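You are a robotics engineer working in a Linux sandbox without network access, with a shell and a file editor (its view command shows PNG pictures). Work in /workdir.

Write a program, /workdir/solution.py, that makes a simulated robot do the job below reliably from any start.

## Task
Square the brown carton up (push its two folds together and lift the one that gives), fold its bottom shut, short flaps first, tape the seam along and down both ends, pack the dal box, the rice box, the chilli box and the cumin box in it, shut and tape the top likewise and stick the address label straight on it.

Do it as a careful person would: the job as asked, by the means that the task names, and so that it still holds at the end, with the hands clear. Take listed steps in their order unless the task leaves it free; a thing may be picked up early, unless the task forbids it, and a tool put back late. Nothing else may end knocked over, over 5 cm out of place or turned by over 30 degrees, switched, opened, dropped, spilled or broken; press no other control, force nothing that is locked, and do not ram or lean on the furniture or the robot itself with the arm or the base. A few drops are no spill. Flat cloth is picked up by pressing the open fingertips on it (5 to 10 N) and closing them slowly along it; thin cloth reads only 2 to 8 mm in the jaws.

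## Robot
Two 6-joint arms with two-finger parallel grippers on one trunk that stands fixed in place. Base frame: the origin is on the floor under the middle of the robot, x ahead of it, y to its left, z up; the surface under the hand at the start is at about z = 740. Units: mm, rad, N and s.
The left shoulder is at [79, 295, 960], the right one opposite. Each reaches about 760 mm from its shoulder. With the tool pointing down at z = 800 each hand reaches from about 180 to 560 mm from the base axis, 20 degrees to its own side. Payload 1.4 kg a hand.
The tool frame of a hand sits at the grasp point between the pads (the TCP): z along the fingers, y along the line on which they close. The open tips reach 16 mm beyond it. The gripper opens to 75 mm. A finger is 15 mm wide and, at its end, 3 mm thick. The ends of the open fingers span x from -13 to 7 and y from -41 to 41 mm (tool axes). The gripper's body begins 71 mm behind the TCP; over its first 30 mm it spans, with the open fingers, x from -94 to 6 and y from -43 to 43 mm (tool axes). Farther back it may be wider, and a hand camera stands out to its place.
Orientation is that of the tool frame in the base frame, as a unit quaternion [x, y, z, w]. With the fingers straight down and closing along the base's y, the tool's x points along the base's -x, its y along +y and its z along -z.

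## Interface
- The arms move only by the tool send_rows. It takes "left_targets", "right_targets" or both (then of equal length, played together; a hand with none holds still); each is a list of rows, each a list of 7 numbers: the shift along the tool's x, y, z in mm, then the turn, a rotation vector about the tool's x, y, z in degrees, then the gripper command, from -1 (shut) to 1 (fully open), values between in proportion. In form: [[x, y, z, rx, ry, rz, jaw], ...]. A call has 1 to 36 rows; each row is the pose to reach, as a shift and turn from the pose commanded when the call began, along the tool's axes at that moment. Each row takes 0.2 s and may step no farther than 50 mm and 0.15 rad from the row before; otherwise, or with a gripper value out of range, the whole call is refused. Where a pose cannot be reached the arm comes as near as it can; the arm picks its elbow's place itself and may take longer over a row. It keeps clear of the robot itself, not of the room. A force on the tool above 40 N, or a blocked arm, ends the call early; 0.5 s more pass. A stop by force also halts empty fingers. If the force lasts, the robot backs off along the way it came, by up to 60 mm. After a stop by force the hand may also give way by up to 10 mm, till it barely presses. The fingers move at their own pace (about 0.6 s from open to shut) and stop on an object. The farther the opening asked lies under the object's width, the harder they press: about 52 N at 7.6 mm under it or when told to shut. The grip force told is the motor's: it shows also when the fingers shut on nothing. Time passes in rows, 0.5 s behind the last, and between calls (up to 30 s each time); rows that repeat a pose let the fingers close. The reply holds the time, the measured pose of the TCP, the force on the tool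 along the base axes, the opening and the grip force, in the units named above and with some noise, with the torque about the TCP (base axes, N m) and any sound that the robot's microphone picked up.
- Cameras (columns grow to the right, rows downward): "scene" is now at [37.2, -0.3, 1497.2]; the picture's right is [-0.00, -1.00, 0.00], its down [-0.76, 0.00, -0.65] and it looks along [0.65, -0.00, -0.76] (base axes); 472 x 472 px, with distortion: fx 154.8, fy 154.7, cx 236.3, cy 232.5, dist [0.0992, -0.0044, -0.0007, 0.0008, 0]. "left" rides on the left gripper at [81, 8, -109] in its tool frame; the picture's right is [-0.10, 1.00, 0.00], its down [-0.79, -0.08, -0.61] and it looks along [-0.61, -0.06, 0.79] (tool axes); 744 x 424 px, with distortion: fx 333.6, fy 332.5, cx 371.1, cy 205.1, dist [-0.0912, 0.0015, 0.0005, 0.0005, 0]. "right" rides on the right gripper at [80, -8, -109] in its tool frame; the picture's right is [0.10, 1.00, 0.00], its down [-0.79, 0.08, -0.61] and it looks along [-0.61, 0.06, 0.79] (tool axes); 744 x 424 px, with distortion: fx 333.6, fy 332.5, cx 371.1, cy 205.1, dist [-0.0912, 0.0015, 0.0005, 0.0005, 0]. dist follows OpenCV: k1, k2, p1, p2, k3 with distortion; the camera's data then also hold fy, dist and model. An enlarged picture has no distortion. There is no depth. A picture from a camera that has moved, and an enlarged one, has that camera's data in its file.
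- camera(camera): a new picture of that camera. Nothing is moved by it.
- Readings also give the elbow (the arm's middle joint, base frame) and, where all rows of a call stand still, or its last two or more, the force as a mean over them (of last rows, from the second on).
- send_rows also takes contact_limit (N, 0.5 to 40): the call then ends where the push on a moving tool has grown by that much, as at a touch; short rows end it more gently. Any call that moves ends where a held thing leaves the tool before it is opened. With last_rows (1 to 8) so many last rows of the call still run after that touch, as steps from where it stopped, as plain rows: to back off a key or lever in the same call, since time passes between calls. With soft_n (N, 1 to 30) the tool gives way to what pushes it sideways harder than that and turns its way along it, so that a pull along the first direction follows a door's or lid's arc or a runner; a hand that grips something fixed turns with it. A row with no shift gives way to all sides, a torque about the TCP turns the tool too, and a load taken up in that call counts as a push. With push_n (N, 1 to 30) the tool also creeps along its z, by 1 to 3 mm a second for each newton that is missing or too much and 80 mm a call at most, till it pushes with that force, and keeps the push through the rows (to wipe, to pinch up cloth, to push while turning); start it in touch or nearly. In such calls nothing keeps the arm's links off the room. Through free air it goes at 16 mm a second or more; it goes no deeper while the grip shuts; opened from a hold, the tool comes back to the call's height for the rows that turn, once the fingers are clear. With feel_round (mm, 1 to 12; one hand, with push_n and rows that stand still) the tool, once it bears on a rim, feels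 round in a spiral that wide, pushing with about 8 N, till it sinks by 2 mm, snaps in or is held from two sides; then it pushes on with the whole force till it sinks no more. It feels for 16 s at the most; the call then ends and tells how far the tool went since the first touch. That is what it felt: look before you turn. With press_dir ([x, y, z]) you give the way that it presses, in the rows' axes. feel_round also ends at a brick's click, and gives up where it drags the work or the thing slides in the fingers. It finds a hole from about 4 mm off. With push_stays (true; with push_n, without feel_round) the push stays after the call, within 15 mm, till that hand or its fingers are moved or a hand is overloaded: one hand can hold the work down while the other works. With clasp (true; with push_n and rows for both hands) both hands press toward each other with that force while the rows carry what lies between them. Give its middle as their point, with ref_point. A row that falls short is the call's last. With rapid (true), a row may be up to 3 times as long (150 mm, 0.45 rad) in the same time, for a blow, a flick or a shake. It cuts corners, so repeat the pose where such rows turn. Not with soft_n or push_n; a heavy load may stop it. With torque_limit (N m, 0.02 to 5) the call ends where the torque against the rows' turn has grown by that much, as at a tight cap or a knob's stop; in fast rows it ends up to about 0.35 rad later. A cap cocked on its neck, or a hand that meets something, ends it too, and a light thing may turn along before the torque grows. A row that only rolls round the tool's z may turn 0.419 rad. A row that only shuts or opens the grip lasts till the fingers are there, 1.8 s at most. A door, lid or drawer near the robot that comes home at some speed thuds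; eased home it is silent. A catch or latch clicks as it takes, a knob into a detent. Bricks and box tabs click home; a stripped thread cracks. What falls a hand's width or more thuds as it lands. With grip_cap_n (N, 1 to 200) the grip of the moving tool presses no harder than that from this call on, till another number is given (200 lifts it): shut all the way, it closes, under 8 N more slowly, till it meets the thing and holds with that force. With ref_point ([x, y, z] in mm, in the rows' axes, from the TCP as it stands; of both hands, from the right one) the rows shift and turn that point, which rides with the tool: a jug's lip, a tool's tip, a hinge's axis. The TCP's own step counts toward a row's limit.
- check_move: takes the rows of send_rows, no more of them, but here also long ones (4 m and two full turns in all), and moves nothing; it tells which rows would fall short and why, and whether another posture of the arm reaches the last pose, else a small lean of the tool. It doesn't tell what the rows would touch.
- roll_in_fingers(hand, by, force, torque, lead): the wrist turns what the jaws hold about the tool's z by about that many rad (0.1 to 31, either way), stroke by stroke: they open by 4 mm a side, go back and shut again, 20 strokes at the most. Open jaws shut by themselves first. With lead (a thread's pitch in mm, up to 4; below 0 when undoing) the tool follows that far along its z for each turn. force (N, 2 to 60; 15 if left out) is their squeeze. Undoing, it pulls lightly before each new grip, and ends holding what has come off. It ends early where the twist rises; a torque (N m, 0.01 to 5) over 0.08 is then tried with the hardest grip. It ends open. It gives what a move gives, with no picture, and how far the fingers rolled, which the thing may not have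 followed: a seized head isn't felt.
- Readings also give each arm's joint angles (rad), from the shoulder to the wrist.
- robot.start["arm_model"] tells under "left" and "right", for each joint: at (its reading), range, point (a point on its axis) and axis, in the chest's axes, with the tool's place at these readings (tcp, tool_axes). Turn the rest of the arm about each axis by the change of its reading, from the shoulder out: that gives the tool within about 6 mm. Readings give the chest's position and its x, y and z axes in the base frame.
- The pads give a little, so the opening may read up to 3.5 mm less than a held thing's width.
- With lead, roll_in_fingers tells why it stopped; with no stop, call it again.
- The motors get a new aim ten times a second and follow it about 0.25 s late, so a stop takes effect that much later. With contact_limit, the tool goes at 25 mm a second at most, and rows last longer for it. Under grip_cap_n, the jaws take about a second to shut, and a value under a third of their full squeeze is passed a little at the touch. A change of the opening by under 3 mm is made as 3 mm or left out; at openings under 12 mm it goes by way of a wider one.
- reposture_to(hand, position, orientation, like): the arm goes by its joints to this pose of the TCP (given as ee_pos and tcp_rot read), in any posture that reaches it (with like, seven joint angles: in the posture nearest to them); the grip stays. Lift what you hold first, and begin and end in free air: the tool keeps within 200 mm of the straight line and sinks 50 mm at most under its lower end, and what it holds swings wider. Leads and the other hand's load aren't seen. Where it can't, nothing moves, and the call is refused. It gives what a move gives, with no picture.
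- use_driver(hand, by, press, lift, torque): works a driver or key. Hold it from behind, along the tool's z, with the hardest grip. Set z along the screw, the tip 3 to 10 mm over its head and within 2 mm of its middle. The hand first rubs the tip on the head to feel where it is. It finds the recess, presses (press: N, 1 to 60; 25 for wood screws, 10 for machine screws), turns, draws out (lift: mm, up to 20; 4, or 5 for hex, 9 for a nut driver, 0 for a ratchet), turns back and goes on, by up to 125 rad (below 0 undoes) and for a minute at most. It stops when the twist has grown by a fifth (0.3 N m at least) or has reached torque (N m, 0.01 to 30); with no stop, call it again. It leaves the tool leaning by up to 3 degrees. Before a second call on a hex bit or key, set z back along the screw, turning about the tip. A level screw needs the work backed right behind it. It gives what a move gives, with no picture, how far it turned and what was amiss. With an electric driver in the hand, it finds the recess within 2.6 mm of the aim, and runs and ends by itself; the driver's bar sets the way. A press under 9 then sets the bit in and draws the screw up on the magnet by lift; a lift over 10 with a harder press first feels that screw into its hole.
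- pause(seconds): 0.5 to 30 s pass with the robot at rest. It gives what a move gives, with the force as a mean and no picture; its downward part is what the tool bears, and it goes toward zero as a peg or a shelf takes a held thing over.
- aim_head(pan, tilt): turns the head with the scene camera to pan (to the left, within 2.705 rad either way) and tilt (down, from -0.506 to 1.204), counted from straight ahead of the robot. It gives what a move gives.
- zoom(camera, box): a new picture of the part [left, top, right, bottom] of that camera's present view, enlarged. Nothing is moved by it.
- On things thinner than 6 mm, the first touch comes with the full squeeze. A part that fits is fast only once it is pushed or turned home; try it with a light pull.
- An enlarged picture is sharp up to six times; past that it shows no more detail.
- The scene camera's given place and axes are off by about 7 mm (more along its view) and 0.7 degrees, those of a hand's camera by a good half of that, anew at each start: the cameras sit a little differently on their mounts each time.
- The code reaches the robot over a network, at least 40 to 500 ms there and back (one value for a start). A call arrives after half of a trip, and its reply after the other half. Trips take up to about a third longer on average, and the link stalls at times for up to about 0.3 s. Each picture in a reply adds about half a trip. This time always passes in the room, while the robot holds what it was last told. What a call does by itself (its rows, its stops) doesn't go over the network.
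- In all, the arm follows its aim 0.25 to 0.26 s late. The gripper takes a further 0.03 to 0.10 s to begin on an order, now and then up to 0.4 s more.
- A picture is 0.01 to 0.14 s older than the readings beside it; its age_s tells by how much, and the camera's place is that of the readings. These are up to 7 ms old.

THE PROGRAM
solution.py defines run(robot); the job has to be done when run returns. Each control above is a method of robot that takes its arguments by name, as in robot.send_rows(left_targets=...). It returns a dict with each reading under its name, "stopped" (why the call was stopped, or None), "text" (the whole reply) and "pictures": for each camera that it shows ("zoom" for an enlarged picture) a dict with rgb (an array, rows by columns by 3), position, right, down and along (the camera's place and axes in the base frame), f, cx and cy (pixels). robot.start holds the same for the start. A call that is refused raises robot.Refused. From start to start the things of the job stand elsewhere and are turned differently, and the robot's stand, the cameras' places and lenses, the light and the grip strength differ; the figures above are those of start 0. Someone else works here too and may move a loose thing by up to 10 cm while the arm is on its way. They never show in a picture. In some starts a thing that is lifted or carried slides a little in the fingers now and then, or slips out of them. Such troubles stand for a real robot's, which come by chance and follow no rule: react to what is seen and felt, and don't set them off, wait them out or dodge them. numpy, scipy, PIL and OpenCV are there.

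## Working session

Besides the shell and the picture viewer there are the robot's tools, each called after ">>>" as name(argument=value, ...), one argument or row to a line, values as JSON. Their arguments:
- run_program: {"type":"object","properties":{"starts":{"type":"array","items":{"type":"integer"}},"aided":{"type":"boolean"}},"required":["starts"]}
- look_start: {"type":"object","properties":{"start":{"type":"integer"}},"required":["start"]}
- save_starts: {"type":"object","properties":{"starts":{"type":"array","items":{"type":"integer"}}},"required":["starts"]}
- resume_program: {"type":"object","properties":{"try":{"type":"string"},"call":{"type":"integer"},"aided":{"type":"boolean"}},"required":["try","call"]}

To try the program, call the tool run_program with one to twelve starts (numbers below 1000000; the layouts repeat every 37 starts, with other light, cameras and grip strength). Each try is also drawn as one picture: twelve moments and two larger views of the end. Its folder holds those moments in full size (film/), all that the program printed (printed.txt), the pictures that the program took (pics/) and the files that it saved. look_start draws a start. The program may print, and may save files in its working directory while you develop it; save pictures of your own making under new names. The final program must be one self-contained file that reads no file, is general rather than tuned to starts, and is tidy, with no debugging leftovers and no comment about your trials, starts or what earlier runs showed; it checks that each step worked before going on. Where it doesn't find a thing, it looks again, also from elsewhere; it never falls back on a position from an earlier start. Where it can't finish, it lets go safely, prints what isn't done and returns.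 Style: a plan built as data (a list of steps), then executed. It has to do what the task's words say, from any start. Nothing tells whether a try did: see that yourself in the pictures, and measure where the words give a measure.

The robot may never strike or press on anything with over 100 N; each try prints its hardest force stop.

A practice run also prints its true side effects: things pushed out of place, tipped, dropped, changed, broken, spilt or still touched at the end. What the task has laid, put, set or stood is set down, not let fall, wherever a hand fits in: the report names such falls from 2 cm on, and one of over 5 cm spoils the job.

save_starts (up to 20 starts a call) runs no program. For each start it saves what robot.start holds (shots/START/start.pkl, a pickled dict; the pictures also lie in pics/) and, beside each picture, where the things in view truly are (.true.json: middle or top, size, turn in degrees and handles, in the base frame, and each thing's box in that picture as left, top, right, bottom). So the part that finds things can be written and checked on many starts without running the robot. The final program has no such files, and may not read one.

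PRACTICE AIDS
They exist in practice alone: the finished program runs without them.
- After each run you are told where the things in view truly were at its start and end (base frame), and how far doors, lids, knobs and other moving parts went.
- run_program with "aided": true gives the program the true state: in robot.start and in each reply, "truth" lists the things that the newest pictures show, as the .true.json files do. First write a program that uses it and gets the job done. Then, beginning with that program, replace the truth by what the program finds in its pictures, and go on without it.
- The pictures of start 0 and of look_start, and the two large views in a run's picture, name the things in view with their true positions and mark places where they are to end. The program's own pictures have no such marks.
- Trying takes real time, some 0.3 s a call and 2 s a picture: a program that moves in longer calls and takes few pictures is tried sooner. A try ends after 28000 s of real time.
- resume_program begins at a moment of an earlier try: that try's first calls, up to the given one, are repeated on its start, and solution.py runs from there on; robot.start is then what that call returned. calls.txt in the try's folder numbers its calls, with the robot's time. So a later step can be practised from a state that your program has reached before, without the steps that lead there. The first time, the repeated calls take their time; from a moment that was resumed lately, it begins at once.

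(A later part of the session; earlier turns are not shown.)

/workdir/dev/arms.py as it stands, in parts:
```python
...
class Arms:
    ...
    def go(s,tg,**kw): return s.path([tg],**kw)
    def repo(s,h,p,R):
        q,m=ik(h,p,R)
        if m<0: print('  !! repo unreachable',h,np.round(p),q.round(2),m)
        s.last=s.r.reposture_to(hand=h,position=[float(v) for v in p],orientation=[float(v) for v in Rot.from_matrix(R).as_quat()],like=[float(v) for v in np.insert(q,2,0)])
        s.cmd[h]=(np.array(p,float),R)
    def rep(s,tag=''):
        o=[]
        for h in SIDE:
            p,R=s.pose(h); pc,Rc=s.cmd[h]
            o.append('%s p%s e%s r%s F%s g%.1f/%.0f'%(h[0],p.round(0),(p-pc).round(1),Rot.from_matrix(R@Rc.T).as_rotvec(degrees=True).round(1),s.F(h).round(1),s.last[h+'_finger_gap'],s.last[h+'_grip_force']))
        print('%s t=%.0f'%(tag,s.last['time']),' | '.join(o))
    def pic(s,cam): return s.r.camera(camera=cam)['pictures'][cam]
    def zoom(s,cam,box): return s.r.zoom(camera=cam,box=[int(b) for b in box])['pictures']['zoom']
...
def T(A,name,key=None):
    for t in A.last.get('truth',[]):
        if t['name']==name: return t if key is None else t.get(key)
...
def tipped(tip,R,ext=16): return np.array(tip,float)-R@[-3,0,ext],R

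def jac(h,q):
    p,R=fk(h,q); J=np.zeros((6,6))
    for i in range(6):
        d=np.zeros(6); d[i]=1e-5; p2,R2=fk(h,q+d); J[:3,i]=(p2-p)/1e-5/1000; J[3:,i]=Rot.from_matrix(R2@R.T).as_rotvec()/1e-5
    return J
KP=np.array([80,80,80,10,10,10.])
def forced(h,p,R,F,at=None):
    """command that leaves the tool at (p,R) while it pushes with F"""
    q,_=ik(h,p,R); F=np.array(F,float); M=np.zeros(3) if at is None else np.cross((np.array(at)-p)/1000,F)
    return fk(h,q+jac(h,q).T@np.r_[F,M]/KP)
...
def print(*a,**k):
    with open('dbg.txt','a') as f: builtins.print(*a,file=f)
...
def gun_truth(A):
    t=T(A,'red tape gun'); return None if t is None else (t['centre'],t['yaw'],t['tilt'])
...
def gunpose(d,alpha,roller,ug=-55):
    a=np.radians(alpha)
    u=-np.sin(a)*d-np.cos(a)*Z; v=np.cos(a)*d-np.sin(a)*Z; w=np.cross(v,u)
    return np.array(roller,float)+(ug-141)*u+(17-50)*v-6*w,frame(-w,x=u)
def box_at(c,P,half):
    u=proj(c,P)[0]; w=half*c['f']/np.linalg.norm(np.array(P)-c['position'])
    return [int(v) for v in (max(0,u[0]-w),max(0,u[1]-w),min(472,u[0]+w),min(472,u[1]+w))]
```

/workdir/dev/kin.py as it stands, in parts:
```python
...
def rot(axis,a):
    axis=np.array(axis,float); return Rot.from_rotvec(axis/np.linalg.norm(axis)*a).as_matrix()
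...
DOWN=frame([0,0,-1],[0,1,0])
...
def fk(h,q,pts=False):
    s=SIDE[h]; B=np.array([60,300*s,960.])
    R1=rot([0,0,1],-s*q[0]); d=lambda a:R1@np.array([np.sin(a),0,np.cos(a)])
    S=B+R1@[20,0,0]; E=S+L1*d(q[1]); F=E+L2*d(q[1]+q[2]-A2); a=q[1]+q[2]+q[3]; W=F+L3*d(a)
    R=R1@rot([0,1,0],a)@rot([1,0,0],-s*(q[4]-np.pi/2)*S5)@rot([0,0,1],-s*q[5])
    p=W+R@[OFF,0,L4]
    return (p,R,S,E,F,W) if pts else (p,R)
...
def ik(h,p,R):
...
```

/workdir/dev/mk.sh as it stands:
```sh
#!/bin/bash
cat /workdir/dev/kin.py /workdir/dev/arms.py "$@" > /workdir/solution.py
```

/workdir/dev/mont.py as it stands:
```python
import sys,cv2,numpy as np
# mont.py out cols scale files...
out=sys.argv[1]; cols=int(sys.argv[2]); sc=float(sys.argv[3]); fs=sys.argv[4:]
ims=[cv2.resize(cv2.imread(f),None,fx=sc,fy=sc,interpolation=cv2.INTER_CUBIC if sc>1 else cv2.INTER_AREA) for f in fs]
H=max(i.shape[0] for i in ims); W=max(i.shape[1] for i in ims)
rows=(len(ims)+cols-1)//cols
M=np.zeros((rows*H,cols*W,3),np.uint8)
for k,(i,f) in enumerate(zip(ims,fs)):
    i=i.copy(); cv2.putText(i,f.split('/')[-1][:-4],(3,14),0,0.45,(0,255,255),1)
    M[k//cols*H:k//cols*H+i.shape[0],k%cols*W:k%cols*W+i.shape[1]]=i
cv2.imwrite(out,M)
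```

View /workdir/v/a.png

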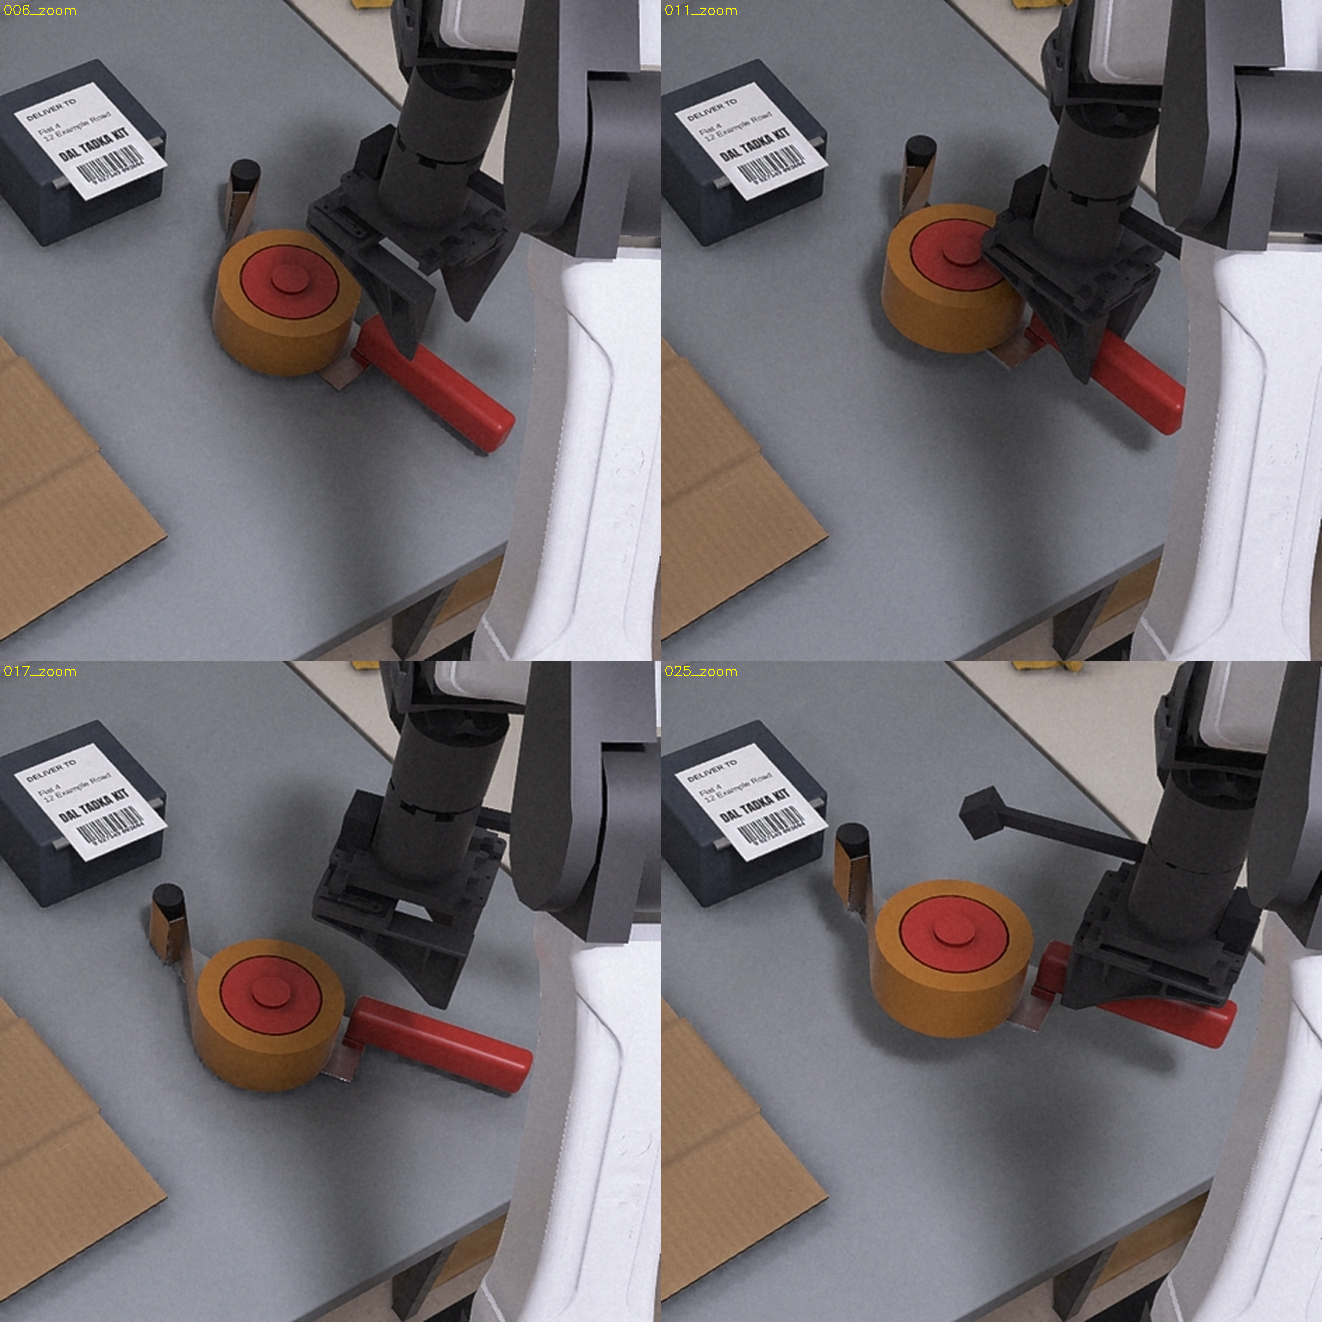

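```bash
cd /workdir; cat > dev/e6.py <<'E'
def run(robot):
    A=Arms(robot); robot.aim_head(pan=-0.2,tilt=1.0); A.jaw['left']=1
    Rz=rot([0,0,1],np.radians(5)); C=np.array([455,3,0.]); W=lambda x,y,z:C+Rz@[x,y,z]; d=Rz@[0,1,0]
    c=A.pic('scene'); BOX=box_at(c,W(30,-170,800),200)
    RL=Rz@rot([0,0,1],-1.2)@rot([0,1,0],-0.6)@DOWN
    A.go({'left':tipped(W(30,70,800),RL)})
    A.go({'left':forced('left',*tipped(W(30,70,752),RL),[0,0,-15])},step=15)
    def g(s,z,al,F=(0,0,0)):
        P=W(60,s,z); p,R=gunpose(d,al,P); q=forced('right',p,R,[0,0,3.8],at=p+R@[75,0,0]); 
        q2=forced('right',p,R,F,at=P)
        return {'right':(q[0]+q2[0]-p,q2[1]@R.T@q[1])}
    p,R=A.cmd['right']; A.go({'right':(p+[0,0,120],R)})
    A.repo('right',*g(-240,830,20)['right']); A.rep('up'); print(gun_truth(A)); A.zoom('scene',BOX); A.pic('left')
    for z in (790,775,765,755,745,735):
        A.go(g(-240,z,20),step=15,hold=2); A.rep('z%d'%z); print(gun_truth(A),A.last['right_wrist_torque'])
    A.zoom('scene',BOX); A.pic('left')
    for s in (-220,-200,-170,-140,-110):
        A.go(g(s,735,20),step=10,hold=2); A.rep('s%d'%s); print(gun_truth(A),A.last['right_wrist_torque'])
    A.zoom('scene',BOX); A.pic('left')
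E
dev/mk.sh dev/e6.py
```

```text
(no output)
```

>>> resume_program(
  try="016_start7",
  call=21,
  aided=true,
)

```text
start 7: the program ran to its end; ended at 54 s after 23 calls; force stops 0; side effects: kit carton left is still touched; kit gun is still touched; picture: runs/017_start7/film.png
truly, at the start (base frame, mm): dal box middle [325.0, 212.0, 773.0], turned 136.0 degrees; brown carton inside top [411.0, -1.0, 828.0], turned -85.0 degrees; rice box middle [560.0, 304.0, 773.0], turned 102.0 degrees; chilli box middle [635.0, 34.0, 770.0], turned -93.0 degrees; cumin box middle [468.0, 210.0, 770.0], turned 0.0 degrees; address label middle [659.0, -411.0, 815.0], turned -89.0 degrees; brown carton back bottom flap middle [378.0, -175.0, 752.0], turned to 0.0 degrees (shut 90.0, open 0.0); brown carton front bottom flap middle [362.0, -6.0, 742.0], turned to 0.0 degrees (shut 90.0, open 0.0); brown carton back wall middle [471.0, -166.0, 752.0], turned to 178.0 degrees (shut 90.0, open 0.0); brown carton left bottom flap middle [362.0, 30.0, 749.0], turned to 0.0 degrees (shut 90.0, open 0.0); brown carton left wall middle [452.0, 38.0, 749.0], turned to 2.0 degrees (shut 90.0, open 0.0); brown carton back top flap middle [565.0, -157.0, 752.0], turned to 0.0 degrees (shut 90.0, open 0.0); brown carton front top flap middle [549.0, 12.0, 742.0], turned to 0.0 degrees (shut 90.0, open 0.0); brown carton left top flap middle [541.0, 47.0, 749.0], turned to 0.0 degrees (shut 90.0, open 0.0); red tape gun middle [436.0, -494.0, 769.0], turned 12.0 degrees
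truly, at the end (base frame, mm): brown carton middle [458.0, 2.0, 742.0], turned -85.0 degrees; dal box middle [325.0, 212.0, 773.0], turned 136.0 degrees; brown carton inside top [413.0, -1.0, 829.0], turned -85.0 degrees; rice box middle [560.0, 304.0, 773.0], turned 102.0 degrees; chilli box middle [635.0, 34.0, 770.0], turned -93.0 degrees; cumin box middle [468.0, 210.0, 770.0], turned 0.0 degrees; address label middle [659.0, -411.0, 815.0], turned -89.0 degrees; brown carton left wall middle [455.0, 37.0, 748.0], turned to 2.1 degrees (shut 90.0, open 0.0); red tape gun middle [540.0, -97.0, 916.0], turned -67.0 degrees; brown carton left bottom flap middle [365.0, 30.0, 748.0], turned to 0.0 degrees (shut 90.0, open 0.0); brown carton left top flap middle [544.0, 45.0, 748.0], turned to 0.0 degrees (shut 90.0, open 0.0); brown carton front bottom flap middle [364.0, -5.0, 742.0], turned to -0.0 degrees (shut 90.0, open 0.0); brown carton front top flap middle [551.0, 10.0, 742.0], turned to 0.0 degrees (shut 90.0, open 0.0); brown carton back top flap middle [565.0, -159.0, 751.0], turned to 0.4 degrees (shut 90.0, open 0.0); brown carton back wall middle [472.0, -167.0, 752.0], turned to 178.0 degrees (shut 90.0, open 0.0); brown carton back bottom flap middle [378.0, -175.0, 752.0], turned to 0.0 degrees (shut 90.0, open 0.0)
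truly, parts that move: brown carton back bottom flap turns from 90 (shut) to 0 (open) degrees: 0 at the start, 0 to 0 on the way, 0 at the end; brown carton front bottom flap turns from 90 (shut) to 0 (open) degrees: 0 at the start, 0 to 0 on the way, -0 at the end; brown carton back wall turns from 90 (shut) to 0 (open) degrees: 178 at the start, 178 to 178 on the way, 178 at the end; brown carton left bottom flap turns from 90 (shut) to 0 (open) degrees: 0 at the start, 0 to 0 on the way, 0 at the end; brown carton left wall turns from 90 (shut) to 0 (open) degrees: 2 at the start, 2 to 2.1 on the way, 2.1 at the end; brown carton back top flap turns from 90 (shut) to 0 (open) degrees: 0 at the start, 0 to 0.4 on the way, 0.4 at the end; brown carton front top flap turns from 90 (shut) to 0 (open) degrees: 0 at the start, 0 to 0 on the way, 0 at the end; brown carton left top flap turns from 90 (shut) to 0 (open) degrees: 0 at the start, 0 to 0 on the way, 0 at the end
```

```bash
cd /workdir; d=$(ls -d runs/* | tail -1); cat $d/dbg.txt; python3 dev/mont.py v/a.png 2 1 $(ls $d/pics/*.png | tail -6)
```

```text
up t=38 l p[445. 102. 762.] e[ 29.3 -17.   51.4] r[-4.  -5.8 -0. ] F[-7.   1.9 22.5] g74.2/0 | r p[ 540. -190. 1029.] e[ -2.2   3.4 -36.1] r[-0.9  6.6  0.8] F[-1.3 -1.1 -2.4] g21.8/60
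([540.0, -221.0, 975.0], -90.0, 88)
z790 t=39 l p[445. 102. 762.] e[ 29.6 -17.3  51.6] r[-3.9 -5.9 -0. ] F[-7.4  3.2 21.2] g74.6/0 | r p[ 539. -193.  986.] e[ -4.8   0.2 -37.9] r[-1.   7.4  0.3] F[ 1.1  0.4 -2.9] g21.8/60
([538.0, -225.0, 932.0], -93.0, 87) [0.19, 0.02, 0.03]
z775 t=41 l p[446. 102. 762.] e[ 29.8 -17.3  51.5] r[-3.9 -6.  -0. ] F[-7.4  2.5 21.1] g74.6/0 | r p[ 539. -193.  972.] e[ -5.1   0.5 -35.9] r[-1.   7.2  0.3] F[-0.4 -0.7 -3.3] g21.8/60
([538.0, -225.0, 918.0], -93.0, 87) [0.18, 0.0, 0.01]
z765 t=42 l p[446. 102. 762.] e[ 30.  -17.4  51.5] r[-3.9 -6.  -0. ] F[-5.7  2.8 21.3] g74.6/0 | r p[ 540. -193.  969.] e[ -4.2   0.2 -28.7] r[-0.7  5.9  0.3] F[ 0.  -0.4 -2.2] g21.8/60
([541.0, -224.0, 915.0], -88.0, 89) [0.13, 0.06, 0.0]
z755 t=43 l p[446. 102. 762.] e[ 30.2 -17.5  51.5] r[-4.  -6.1 -0.1] F[-6.4  3.7 21.9] g74.6/0 | r p[ 542. -192.  969.] e[ -2.3   1.2 -18.6] r[-0.1  4.   0.3] F[-0.1  0.2 -0.9] g21.8/60
([545.0, -223.0, 915.0], -81.0, 91) [0.13, 0.13, 0.03]
z745 t=44 l p[446. 102. 762.] e[ 30.4 -17.5  51.4] r[-4.  -6.1 -0.1] F[-6.9  2.5 21.8] g74.6/0 | r p[ 544. -192.  969.] e[-0.8  0.9 -8.5] r[0.3 1.9 0.2] F[-0.6 -0.1  0.7] g21.8/60
([548.0, -223.0, 916.0], -74.0, 93) [0.07, 0.19, -0.02]
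z735 t=45 l p[446. 102. 762.] e[ 30.7 -17.4  51.4] r[-4.  -6.1 -0.1] F[-7.7  3.4 21.4] g74.6/0 | r p[ 544. -191.  968.] e[-0.3  1.6  1.7] r[0.7 0.  0.2] F[-0.8 -0.5  1. ] g21.8/60
([551.0, -222.0, 916.0], -67.0, 95) [0.08, 0.18, -0.01]
s-220 t=47 l p[447. 101. 762.] e[ 30.9 -17.6  51.3] r[-4.  -6.2 -0. ] F[-6.8  3.  22.6] g74.6/0 | r p[ 542. -175.  968.] e[-0.6 -2.2  2. ] r[ 0.  -0.5 -0.3] F[-1.2 -0.9  0.1] g21.8/60
([549.0, -208.0, 916.0], -68.0, 95) [-0.03, 0.03, 0.02]
s-200 t=49 l p[447. 101. 762.] e[ 31.2 -17.6  51.2] r[-4.  -6.2 -0. ] F[-7.8  2.9 21.9] g74.6/0 | r p[ 541. -156.  968.] e[ 0.2 -3.   2.8] r[ 0.  -0.4 -0.2] F[-0.2 -0.3  1. ] g21.8/60
([548.0, -188.0, 916.0], -68.0, 95) [-0.01, 0.05, 0.04]
s-170 t=50 l p[447. 101. 762.] e[ 31.4 -17.7  51.2] r[-4.  -6.3 -0. ] F[-6.9  2.4 22.1] g74.6/0 | r p[ 538. -126.  968.] e[-0.1 -3.3  4. ] r[ 0.1 -0.8 -0.2] F[-0.6 -1.3  0.6] g21.8/60
([545.0, -158.0, 916.0], -67.0, 95) [0.0, 0.02, 0.04]
s-140 t=52 l p[448. 101. 762.] e[ 31.9 -17.6  51.1] r[-4.  -6.3 -0. ] F[-6.9  3.2 22.2] g74.6/0 | r p[536. -95. 968.] e[ 1.  -3.4  4.8] r[ 0.5 -0.6 -0.3] F[-1.  -1.2  1.4] g21.8/60
([543.0, -128.0, 916.0], -68.0, 95) [0.0, -0.04, 0.06]
s-110 t=54 l p[448. 101. 762.] e[ 32.1 -17.6  51.1] r[-4.  -6.5 -0.1] F[-6.8  1.6 21.9] g74.6/0 | r p[533. -64. 968.] e[ 1.1 -2.3  5.8] r[ 0.6 -1.2 -0.2] F[-0.9 -0.8  1.1] g21.8/60
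([540.0, -97.0, 916.0], -67.0, 95) [0.03, 0.0, 0.03]
```

View /workdir/v/a.png

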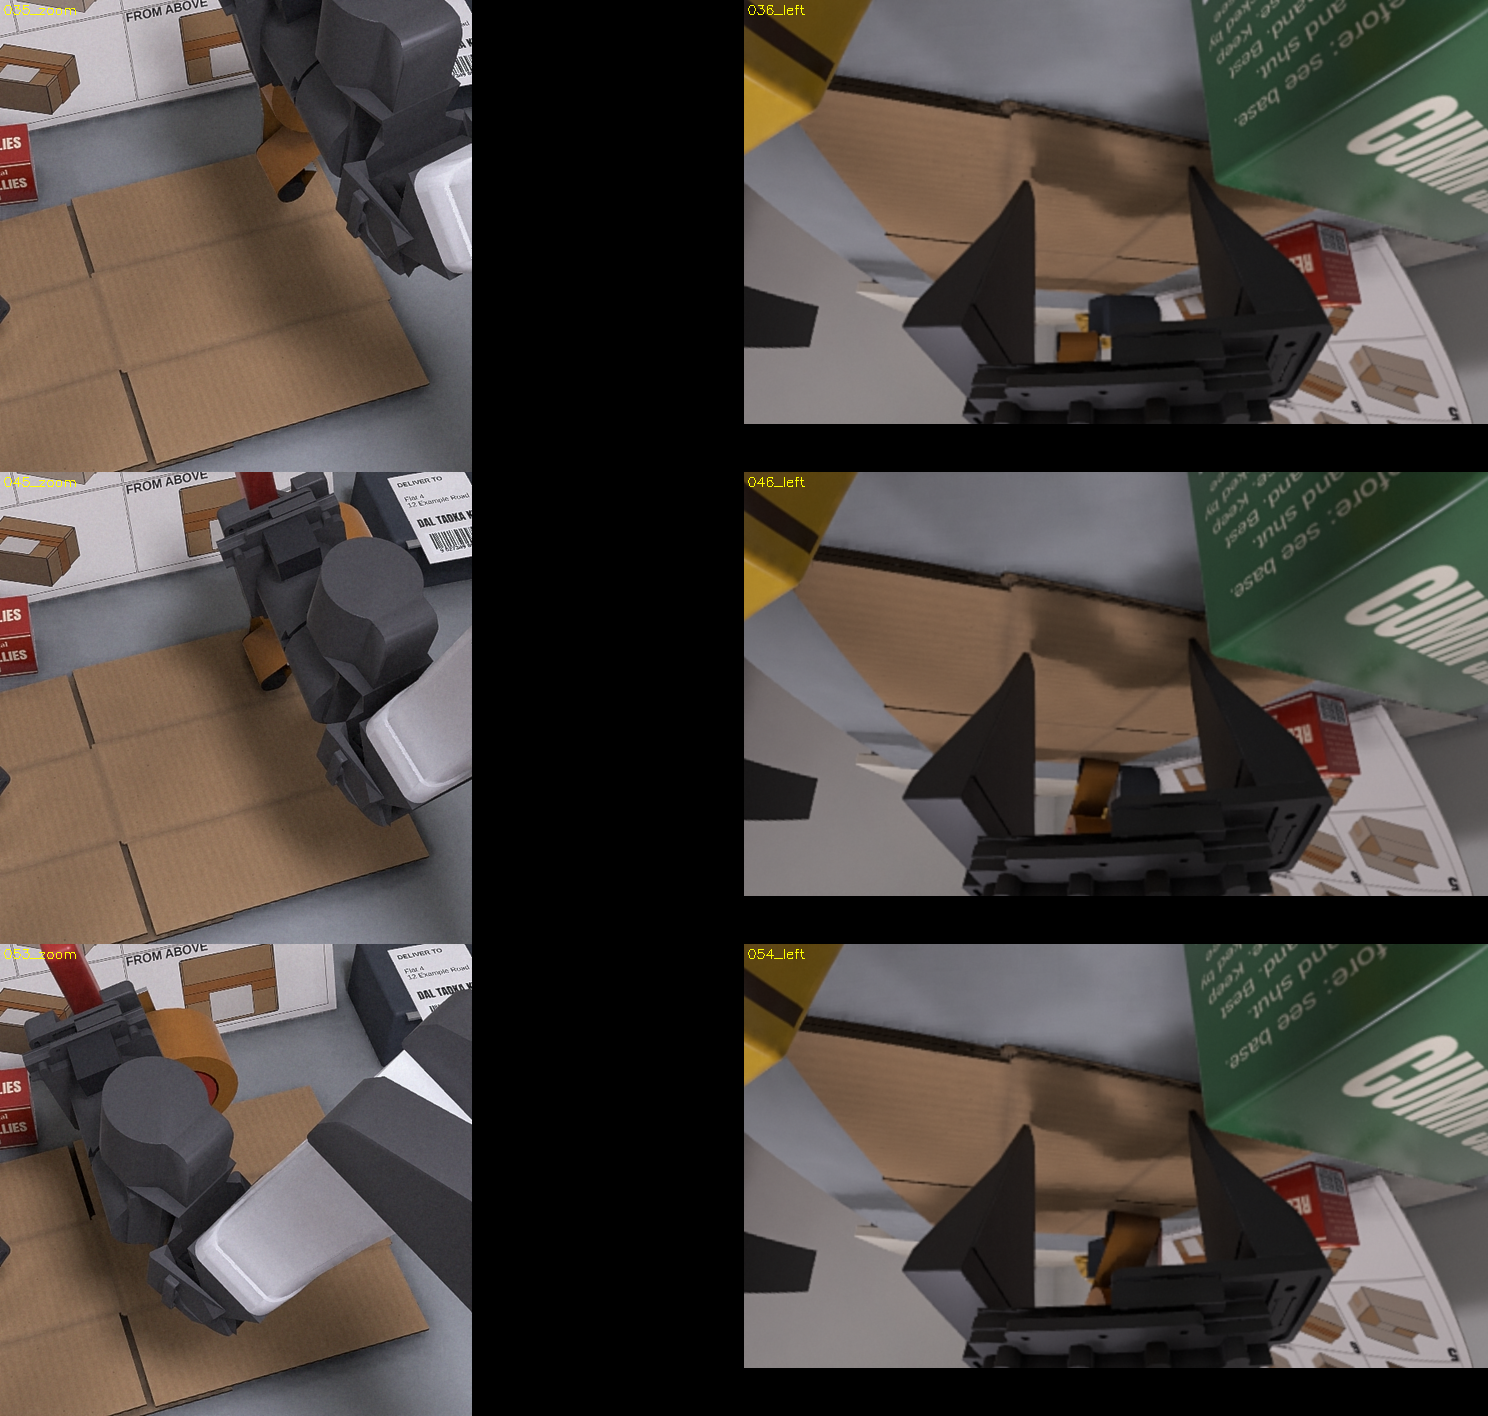

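```bash
cd /workdir; cat $(ls -d runs/* | tail -1)/calls.txt | tail -24 | tr '\n' ';'; cat >> dev/arms.py <<'E'
def loaded(h,p,R,loads):
    q,_=ik(h,p,R); w=np.zeros(6)
    for F,at in loads: w+=np.r_[F,np.cross((np.array(at)-p)/1000,F)]
    return fk(h,q+jac(h,q).T@w/KP)
def gun_cmd(d,al,P,F=(0,0,0)):
    p,R=gunpose(d,al,P); return loaded('right',p,R,[(np.array([0,0,3.8]),p+R@[60,0,-6]),(np.array(F,float),P)])
E
cat > dev/e6.py <<'E'
def run(robot):
    A=Arms(robot); A.jaw['left']=1
    Rz=rot([0,0,1],np.radians(5)); C=np.array([455,3,0.]); W=lambda x,y,z:C+Rz@[x,y,z]; d=Rz@[0,1,0]
    c=A.pic('scene'); BOX=box_at(c,W(30,-170,800),160)
    g=lambda s,z,al,F=(0,0,0):{'right':gun_cmd(d,al,W(60,s,z),F)}
    def st(tag): A.rep(tag); print('     ',gun_truth(A),A.last['right_wrist_torque'])
    LB=[280,220,480,334]
    A.go(g(-240,774,20,[0,0,-4]),step=15,hold=2); st('4N')
    A.go(g(-240,774,20,[0,0,-10]),step=15,hold=2); st('10N'); A.zoom('left',LB)
    for s in (-220,-200,-170,-140):
        A.go(g(s,774,20,[0,0,-10]),step=10,hold=2); st('s%d'%s)
    A.zoom('left',LB)
    A.go(g(-140,774,20),step=15,hold=2); st('0N')
    A.go(g(-130,800,20),step=10,hold=2); st('up'); A.zoom('left',LB); A.zoom('scene',BOX)
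    A.go(g(-100,830,20),step=10,hold=2); st('up'); A.zoom('left',LB); A.zoom('scene',BOX)
E
dev/mk.sh dev/e6.py
```

```text
21 27.8 s zoom;22 29.1 s aim_head;23 29.2 s camera;24 31.9 s send_rows;25 34.2 s send_rows;26 35.4 s send_rows;27 37.6 s reposture_to;28 37.6 s zoom;29 37.7 s camera;30 39.3 s send_rows;31 40.6 s send_rows;32 41.8 s send_rows;33 43.0 s send_rows;34 44.1 s send_rows;35 45.3 s send_rows;36 45.4 s zoom;37 45.4 s camera;38 47.0 s send_rows;39 48.6 s send_rows;40 50.4 s send_rows;41 52.1 s send_rows;42 53.9 s send_rows;43 54.0 s zoom;44 54.0 s camera;
```

>>> resume_program(
  try="017_start7",
  call=32,
  aided=true,
)

```text
start 7: the program ran to its end; ended at 57 s after 16 calls; force stops 0; side effects: kit carton left is still touched; kit gun is still touched; picture: runs/018_start7/film.png
truly, at the start (base frame, mm): dal box middle [325.0, 212.0, 773.0], turned 136.0 degrees; brown carton inside top [411.0, -1.0, 828.0], turned -85.0 degrees; rice box middle [560.0, 304.0, 773.0], turned 102.0 degrees; chilli box middle [635.0, 34.0, 770.0], turned -93.0 degrees; cumin box middle [468.0, 210.0, 770.0], turned 0.0 degrees; address label middle [659.0, -411.0, 815.0], turned -89.0 degrees; brown carton back bottom flap middle [378.0, -175.0, 752.0], turned to 0.0 degrees (shut 90.0, open 0.0); brown carton front bottom flap middle [362.0, -6.0, 742.0], turned to 0.0 degrees (shut 90.0, open 0.0); brown carton back wall middle [471.0, -166.0, 752.0], turned to 178.0 degrees (shut 90.0, open 0.0); brown carton left bottom flap middle [362.0, 30.0, 749.0], turned to 0.0 degrees (shut 90.0, open 0.0); brown carton left wall middle [452.0, 38.0, 749.0], turned to 2.0 degrees (shut 90.0, open 0.0); brown carton back top flap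 middle [565.0, -157.0, 752.0], turned to 0.0 degrees (shut 90.0, open 0.0); brown carton front top flap middle [549.0, 12.0, 742.0], turned to 0.0 degrees (shut 90.0, open 0.0); brown carton left top flap middle [541.0, 47.0, 749.0], turned to 0.0 degrees (shut 90.0, open 0.0); red tape gun middle [436.0, -494.0, 769.0], turned 12.0 degrees
truly, at the end (base frame, mm): brown carton middle [458.0, 2.0, 742.0], turned -85.0 degrees; dal box middle [325.0, 212.0, 773.0], turned 136.0 degrees; brown carton inside top [413.0, -1.0, 829.0], turned -85.0 degrees; rice box middle [560.0, 304.0, 773.0], turned 102.0 degrees; chilli box middle [635.0, 34.0, 770.0], turned -93.0 degrees; cumin box middle [468.0, 210.0, 770.0], turned 0.0 degrees; address label middle [659.0, -411.0, 815.0], turned -89.0 degrees; brown carton left wall middle [455.0, 37.0, 748.0], turned to 2.1 degrees (shut 90.0, open 0.0); red tape gun middle [531.0, -88.0, 993.0], turned -74.0 degrees; brown carton left bottom flap middle [365.0, 30.0, 748.0], turned to 0.0 degrees (shut 90.0, open 0.0); brown carton left top flap middle [545.0, 45.0, 748.0], turned to 0.0 degrees (shut 90.0, open 0.0); brown carton front bottom flap middle [364.0, -5.0, 742.0], turned to -0.0 degrees (shut 90.0, open 0.0); brown carton front top flap middle [551.0, 10.0, 742.0], turned to 0.0 degrees (shut 90.0, open 0.0); brown carton back wall middle [472.0, -167.0, 752.0], turned to 178.0 degrees (shut 90.0, open 0.0); brown carton back bottom flap middle [378.0, -175.0, 752.0], turned to 0.0 degrees (shut 90.0, open 0.0); brown carton back top flap middle [565.0, -159.0, 751.0], turned to 0.4 degrees (shut 90.0, open 0.0)
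truly, parts that move: brown carton back bottom flap turns from 90 (shut) to 0 (open) degrees: 0 at the start, 0 to 0 on the way, 0 at the end; brown carton front bottom flap turns from 90 (shut) to 0 (open) degrees: 0 at the start, 0 to 0 on the way, -0 at the end; brown carton back wall turns from 90 (shut) to 0 (open) degrees: 178 at the start, 178 to 178 on the way, 178 at the end; brown carton left bottom flap turns from 90 (shut) to 0 (open) degrees: 0 at the start, 0 to 0 on the way, 0 at the end; brown carton left wall turns from 90 (shut) to 0 (open) degrees: 2 at the start, 2 to 2.1 on the way, 2.1 at the end; brown carton back top flap turns from 90 (shut) to 0 (open) degrees: 0 at the start, 0 to 0.4 on the way, 0.4 at the end; brown carton front top flap turns from 90 (shut) to 0 (open) degrees: 0 at the start, 0 to 0 on the way, 0 at the end; brown carton left top flap turns from 90 (shut) to 0 (open) degrees: 0 at the start, 0 to 0 on the way, 0 at the end
```

```bash
cd /workdir; d=$(ls -d runs/* | tail -1); cut -d'|' -f2 $d/dbg.txt; python3 dev/mont.py v/a.png 2 0.9 $(ls $d/pics/*.png | tail -6)
```

```text
 r p[ 539. -194.  969.] e[1.1 0.8 0.9] r[ 0.2 -0.8  0. ] F[ 0.8  0.1 -3.4] g21.8/60
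      ([539.0, -225.0, 916.0], -90.0, 88) [0.14, 0.0, 0.01]
 r p[ 538. -194.  966.] e[16.1  4.3 54.2] r[  2.2 -10.7  -0.1] F[-0.8 -0.2  3.3] g21.8/60
      ([539.0, -226.0, 916.0], -91.0, 88) [0.02, 0.12, 0.04]
 r p[ 537. -182.  966.] e[15.4 -2.9 52.4] r[  1.7 -10.4  -0.8] F[-1.5 -0.9  3.5] g21.8/60
      ([537.0, -217.0, 916.0], -92.0, 88) [-0.09, 0.02, 0.0]
 r p[ 536. -162.  966.] e[15.3 -2.5 50.9] r[  2.  -10.   -0.7] F[ 0.4 -0.9  3.5] g21.8/60
      ([536.0, -198.0, 916.0], -91.0, 88) [-0.13, -0.02, 0.02]
 r p[ 533. -133.  965.] e[13.9 -2.4 48.3] r[ 1.6 -9.4 -0.9] F[-0.1 -1.3  2.7] g21.8/60
      ([534.0, -169.0, 916.0], -91.0, 88) [-0.13, 0.01, 0.03]
 r p[ 531. -104.  965.] e[13.  -2.9 46.8] r[ 1.7 -9.1 -0.7] F[ 1.6 -1.   0.9] g21.8/60
      ([532.0, -141.0, 916.0], -89.0, 89) [-0.09, -0.16, 0.04]
 r p[532. -94. 990.] e[ -1.9  -1.7 -12.9] r[-2.5  0.7 -0.2] F[ 0.9  0.2 -4.8] g21.8/60
      ([537.0, -128.0, 936.0], -76.0, 93) [0.16, 0.05, 0.03]
 r p[ 528.  -84. 1018.] e[ -4.6  -1.4 -11.5] r[-2.5  0.  -0.1] F[ 0.7  0.1 -3.3] g21.8/60
      ([534.0, -118.0, 964.0], -74.0, 93) [0.16, -0.02, 0.06]
 r p[ 525.  -54. 1047.] e[ -3.9  -0.9 -11.8] r[-2.7 -0.3 -0.2] F[ 1.   0.4 -4.8] g21.8/60
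      ([531.0, -88.0, 993.0], -74.0, 93) [0.21, 0.02, 0.02]
```

View /workdir/v/a.png

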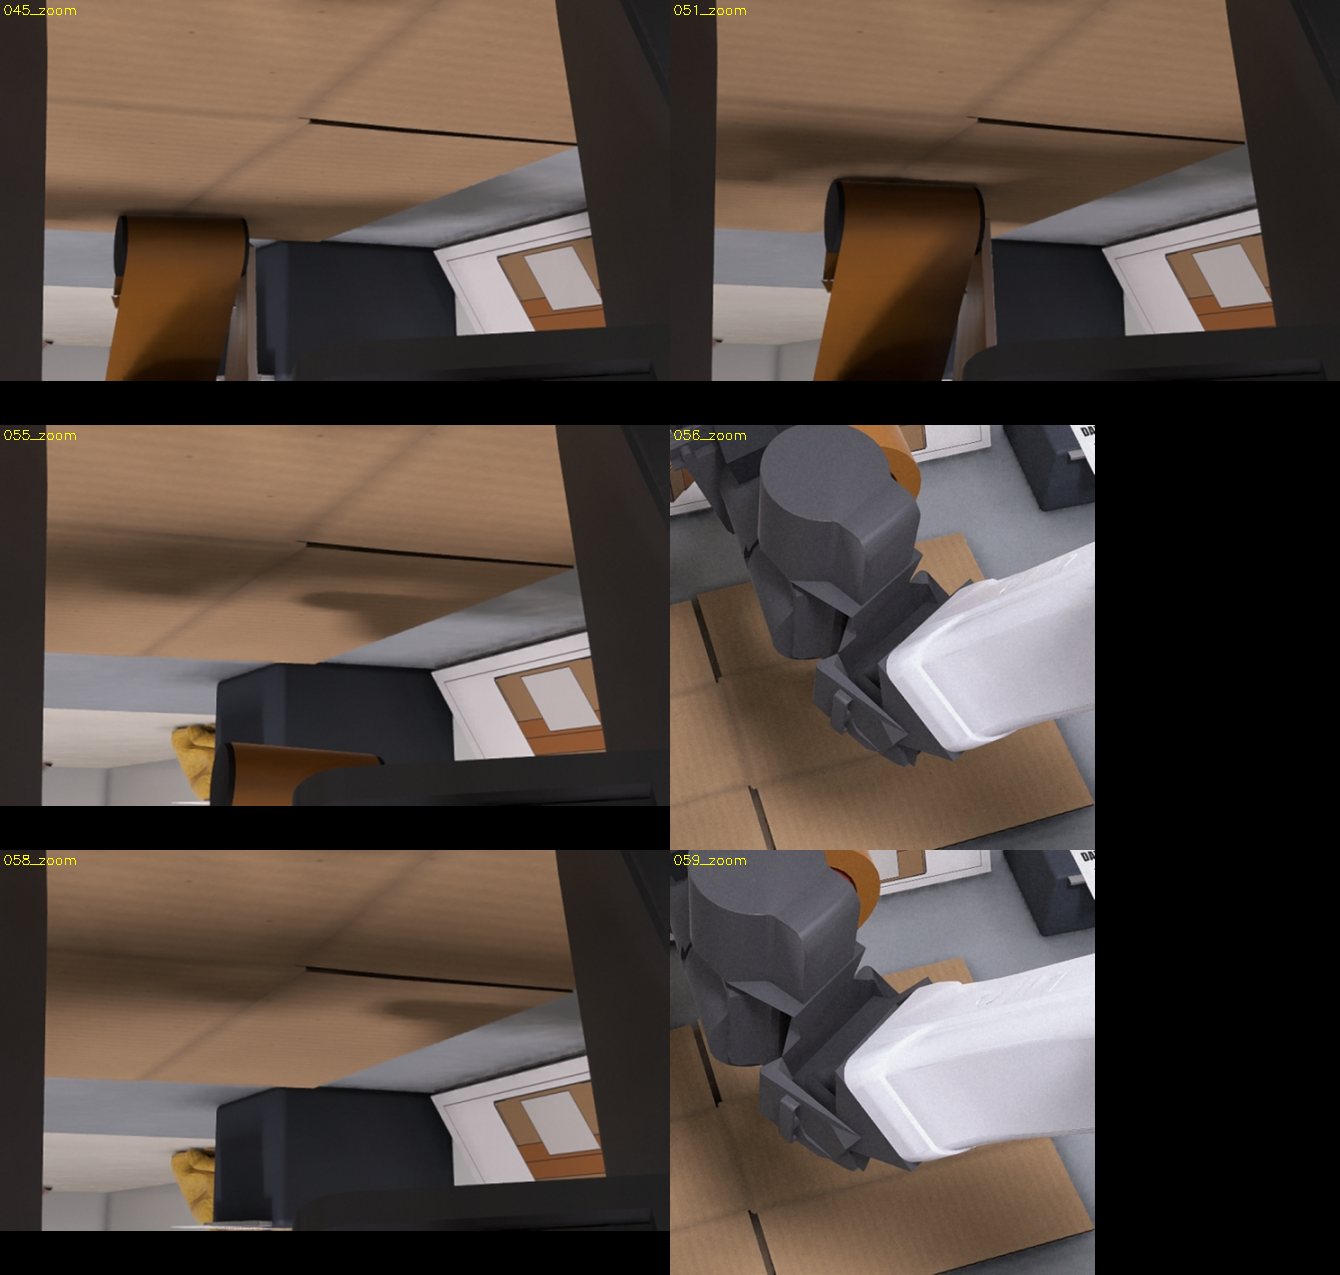

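```bash
cd /workdir; cat > dev/e6.py <<'E'
def run(robot):
    A=Arms(robot); A.jaw['left']=1
    Rz=rot([0,0,1],np.radians(5)); C=np.array([455,3,0.]); W=lambda x,y,z:C+Rz@[x,y,z]; d=Rz@[0,1,0]
    c=A.pic('scene'); BOX=box_at(c,W(30,-170,800),160)
    g=lambda s,z,al,F=(0,0,0):{'right':gun_cmd(d,al,W(60,s,z),F)}
    def st(tag): A.rep(tag); print('     ',gun_truth(A),A.last['right_wrist_torque'])
    LB=[280,220,480,334]
    A.go(g(-240,762,10,[0,0,-18]),step=15,hold=2); st('18N')
    A.go(g(-170,762,10,[0,0,-18]),step=8,hold=2); st('s')
    A.go(g(-160,775,10),step=15,hold=2); st('up'); A.zoom('left',LB)
    A.go(g(-160,762,-15,[0,0,-10]),step=15,hold=2); st('-15'); A.zoom('left',LB)
    A.go(g(-160,762,-32,[0,0,-10]),step=15,hold=2); st('-32'); A.zoom('left',LB)
    A.go(g(-160,762,0,[0,0,-10]),step=15,hold=2); st('0')
    A.go(g(-110,762,0,[0,0,-10]),step=8,hold=2); st('s')
    A.go(g(-100,775,0),step=15,hold=2); st('up'); A.zoom('left',LB)
    A.go(g(-100,762,0,[0,0,-10]),step=15,hold=2); st('0')
    A.go(g(-200,762,0,[0,0,-10]),step=8,hold=2); st('back'); A.zoom('left',LB)
    A.go(g(-220,780,0),step=15,hold=2); st('up'); A.zoom('left',LB)
E
dev/mk.sh dev/e6.py
```

```text
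(no output)
```

>>> resume_program(
  try="017_start7",
  call=32,
  aided=true,
)

```text
start 7: the program ran to its end; ended at 72 s after 18 calls; force stops 0; side effects: kit carton left is still touched; kit gun is still touched; picture: runs/019_start7/film.png
truly, at the start (base frame, mm): dal box middle [325.0, 212.0, 773.0], turned 136.0 degrees; brown carton inside top [411.0, -1.0, 828.0], turned -85.0 degrees; rice box middle [560.0, 304.0, 773.0], turned 102.0 degrees; chilli box middle [635.0, 34.0, 770.0], turned -93.0 degrees; cumin box middle [468.0, 210.0, 770.0], turned 0.0 degrees; address label middle [659.0, -411.0, 815.0], turned -89.0 degrees; brown carton back bottom flap middle [378.0, -175.0, 752.0], turned to 0.0 degrees (shut 90.0, open 0.0); brown carton front bottom flap middle [362.0, -6.0, 742.0], turned to 0.0 degrees (shut 90.0, open 0.0); brown carton back wall middle [471.0, -166.0, 752.0], turned to 178.0 degrees (shut 90.0, open 0.0); brown carton left bottom flap middle [362.0, 30.0, 749.0], turned to 0.0 degrees (shut 90.0, open 0.0); brown carton left wall middle [452.0, 38.0, 749.0], turned to 2.0 degrees (shut 90.0, open 0.0); brown carton back top flap middle [565.0, -157.0, 752.0], turned to 0.0 degrees (shut 90.0, open 0.0); brown carton front top flap middle [549.0, 12.0, 742.0], turned to 0.0 degrees (shut 90.0, open 0.0); brown carton left top flap middle [541.0, 47.0, 749.0], turned to 0.0 degrees (shut 90.0, open 0.0); red tape gun middle [436.0, -494.0, 769.0], turned 12.0 degrees
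truly, at the end (base frame, mm): brown carton middle [458.0, 2.0, 742.0], turned -86.0 degrees; dal box middle [325.0, 212.0, 773.0], turned 136.0 degrees; brown carton inside top [414.0, -1.0, 829.0], turned -86.0 degrees; rice box middle [560.0, 304.0, 773.0], turned 102.0 degrees; chilli box middle [635.0, 34.0, 770.0], turned -93.0 degrees; cumin box middle [468.0, 210.0, 770.0], turned 0.0 degrees; brown carton left wall middle [456.0, 37.0, 748.0], turned to 2.1 degrees (shut 90.0, open 0.0); red tape gun middle [546.0, -256.0, 936.0], turned 65.0 degrees; brown carton left bottom flap middle [366.0, 30.0, 748.0], turned to 0.0 degrees (shut 90.0, open 0.0); brown carton left top flap middle [545.0, 44.0, 748.0], turned to 0.0 degrees (shut 90.0, open 0.0); brown carton front bottom flap middle [365.0, -5.0, 742.0], turned to -0.0 degrees (shut 90.0, open 0.0); brown carton back top flap middle [565.0, -160.0, 751.0], turned to 0.4 degrees (shut 90.0, open 0.0); brown carton back wall middle [472.0, -167.0, 752.0], turned to 178.0 degrees (shut 90.0, open 0.0); brown carton back bottom flap middle [378.0, -174.0, 752.0], turned to 0.0 degrees (shut 90.0, open 0.0); label feeder middle [685.0, -410.0, 777.0], turned -89.0 degrees; leaflet middle [798.0, -114.0, 873.0], turned -86.0 degrees
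truly, parts that move: brown carton back bottom flap turns from 90 (shut) to 0 (open) degrees: 0 at the start, 0 to 0 on the way, 0 at the end; brown carton front bottom flap turns from 90 (shut) to 0 (open) degrees: 0 at the start, 0 to 0 on the way, -0 at the end; brown carton back wall turns from 90 (shut) to 0 (open) degrees: 178 at the start, 178 to 178 on the way, 178 at the end; brown carton left bottom flap turns from 90 (shut) to 0 (open) degrees: 0 at the start, 0 to 0 on the way, 0 at the end; brown carton left wall turns from 90 (shut) to 0 (open) degrees: 2 at the start, 2 to 2.1 on the way, 2.1 at the end; brown carton back top flap turns from 90 (shut) to 0 (open) degrees: 0 at the start, 0 to 0.5 on the way, 0.4 at the end; brown carton front top flap turns from 90 (shut) to 0 (open) degrees: 0 at the start, 0 to 0 on the way, 0 at the end; brown carton left top flap turns from 90 (shut) to 0 (open) degrees: 0 at the start, 0 to 0 on the way, 0 at the end
```

```bash
cd /workdir; d=$(ls -d runs/* | tail -1); sed 's/ l p.*|//' $d/dbg.txt; python3 dev/mont.py v/a.png 2 0.9 $(ls $d/pics/*.png | tail -6)
```

```text
18N t=45 r p[ 543. -230.  961.] e[ 59.3  10.6 132.1] r[  5.8 -27.3  -0.7] F[-2.5 -0.7 12.9] g21.8/60
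      ([544.0, -253.0, 911.0], -89.0, 90) [0.22, 0.39, 0.02]
s t=48 r p[ 540. -174.  961.] e[ 55.8   7.2 128. ] r[  7.  -25.8  -1.8] F[ 0.5 -2.7 12.4] g21.8/60
      ([541.0, -204.0, 913.0], -88.0, 90) [-0.18, 0.33, 0.07]
up t=51 r p[ 536. -149.  998.] e[ -3.9  -2.  -12.6] r[-1.8  1.4 -0. ] F[ 0.4  0.3 -5. ] g21.8/60
      ([539.0, -174.0, 939.0], -63.0, 93) [0.1, 0.0, -0.02]
-15 t=54 r p[ 545. -232.  944.] e[22.7  7.2 63.4] r[  5.2 -12.5  -0.4] F[-0.2 -0.4  4. ] g21.8/60
      ([542.0, -234.0, 886.0], 99.0, 89) [0.6, 0.12, 0.07]
-32 t=56 r p[ 550. -282.  911.] e[20.1  4.5 53.7] r[  5.  -10.2  -0.6] F[-0.8  0.2  2.6] g21.8/60
      ([546.0, -268.0, 854.0], 98.0, 89) [0.78, -0.01, -0.04]
0 t=59 r p[ 540. -185.  960.] e[20.9  6.6 64.9] r[  6.4 -13.   -0.1] F[-0.9  0.1  3.1] g21.8/60
      ([539.0, -200.0, 903.0], 104.0, 89) [0.53, 0.11, 0.01]
s t=61 r p[ 537. -141.  962.] e[21.5  2.8 66.7] r[  5.6 -12.8  -1.2] F[-0.6 -0.5  4.5] g21.8/60
      ([537.0, -161.0, 906.0], 118.0, 90) [0.25, 0.07, 0.02]
up t=63 r p[ 536. -124.  993.] e[ -2.   -2.9 -15.7] r[-3.   1.5 -0.1] F[ 0.8  0.1 -3.4] g21.8/60
      ([538.0, -141.0, 931.0], 54.0, 92) [0.04, -0.03, 0.04]
0 t=66 r p[ 535. -127.  962.] e[19.8  7.1 66.5] r[  6.1 -12.6  -0.3] F[-1.7  0.8  4.2] g21.8/60
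      ([535.0, -145.0, 906.0], 116.0, 90) [0.35, 0.14, 0.06]
back t=69 r p[ 543. -221.  960.] e[21.   7.6 64.2] r[  5.2 -12.7   0. ] F[0.7 0.2 2.4] g21.8/60
      ([541.0, -234.0, 903.0], 110.0, 89) [0.56, -0.01, -0.05]
up t=72 r p[ 545. -243.  998.] e[ -4.   -0.6 -17.2] r[-0.4  2.4  0. ] F[-1.4  0.3 -4.3] g21.8/60
      ([546.0, -256.0, 936.0], 65.0, 92) [0.05, -0.02, 0.01]
```

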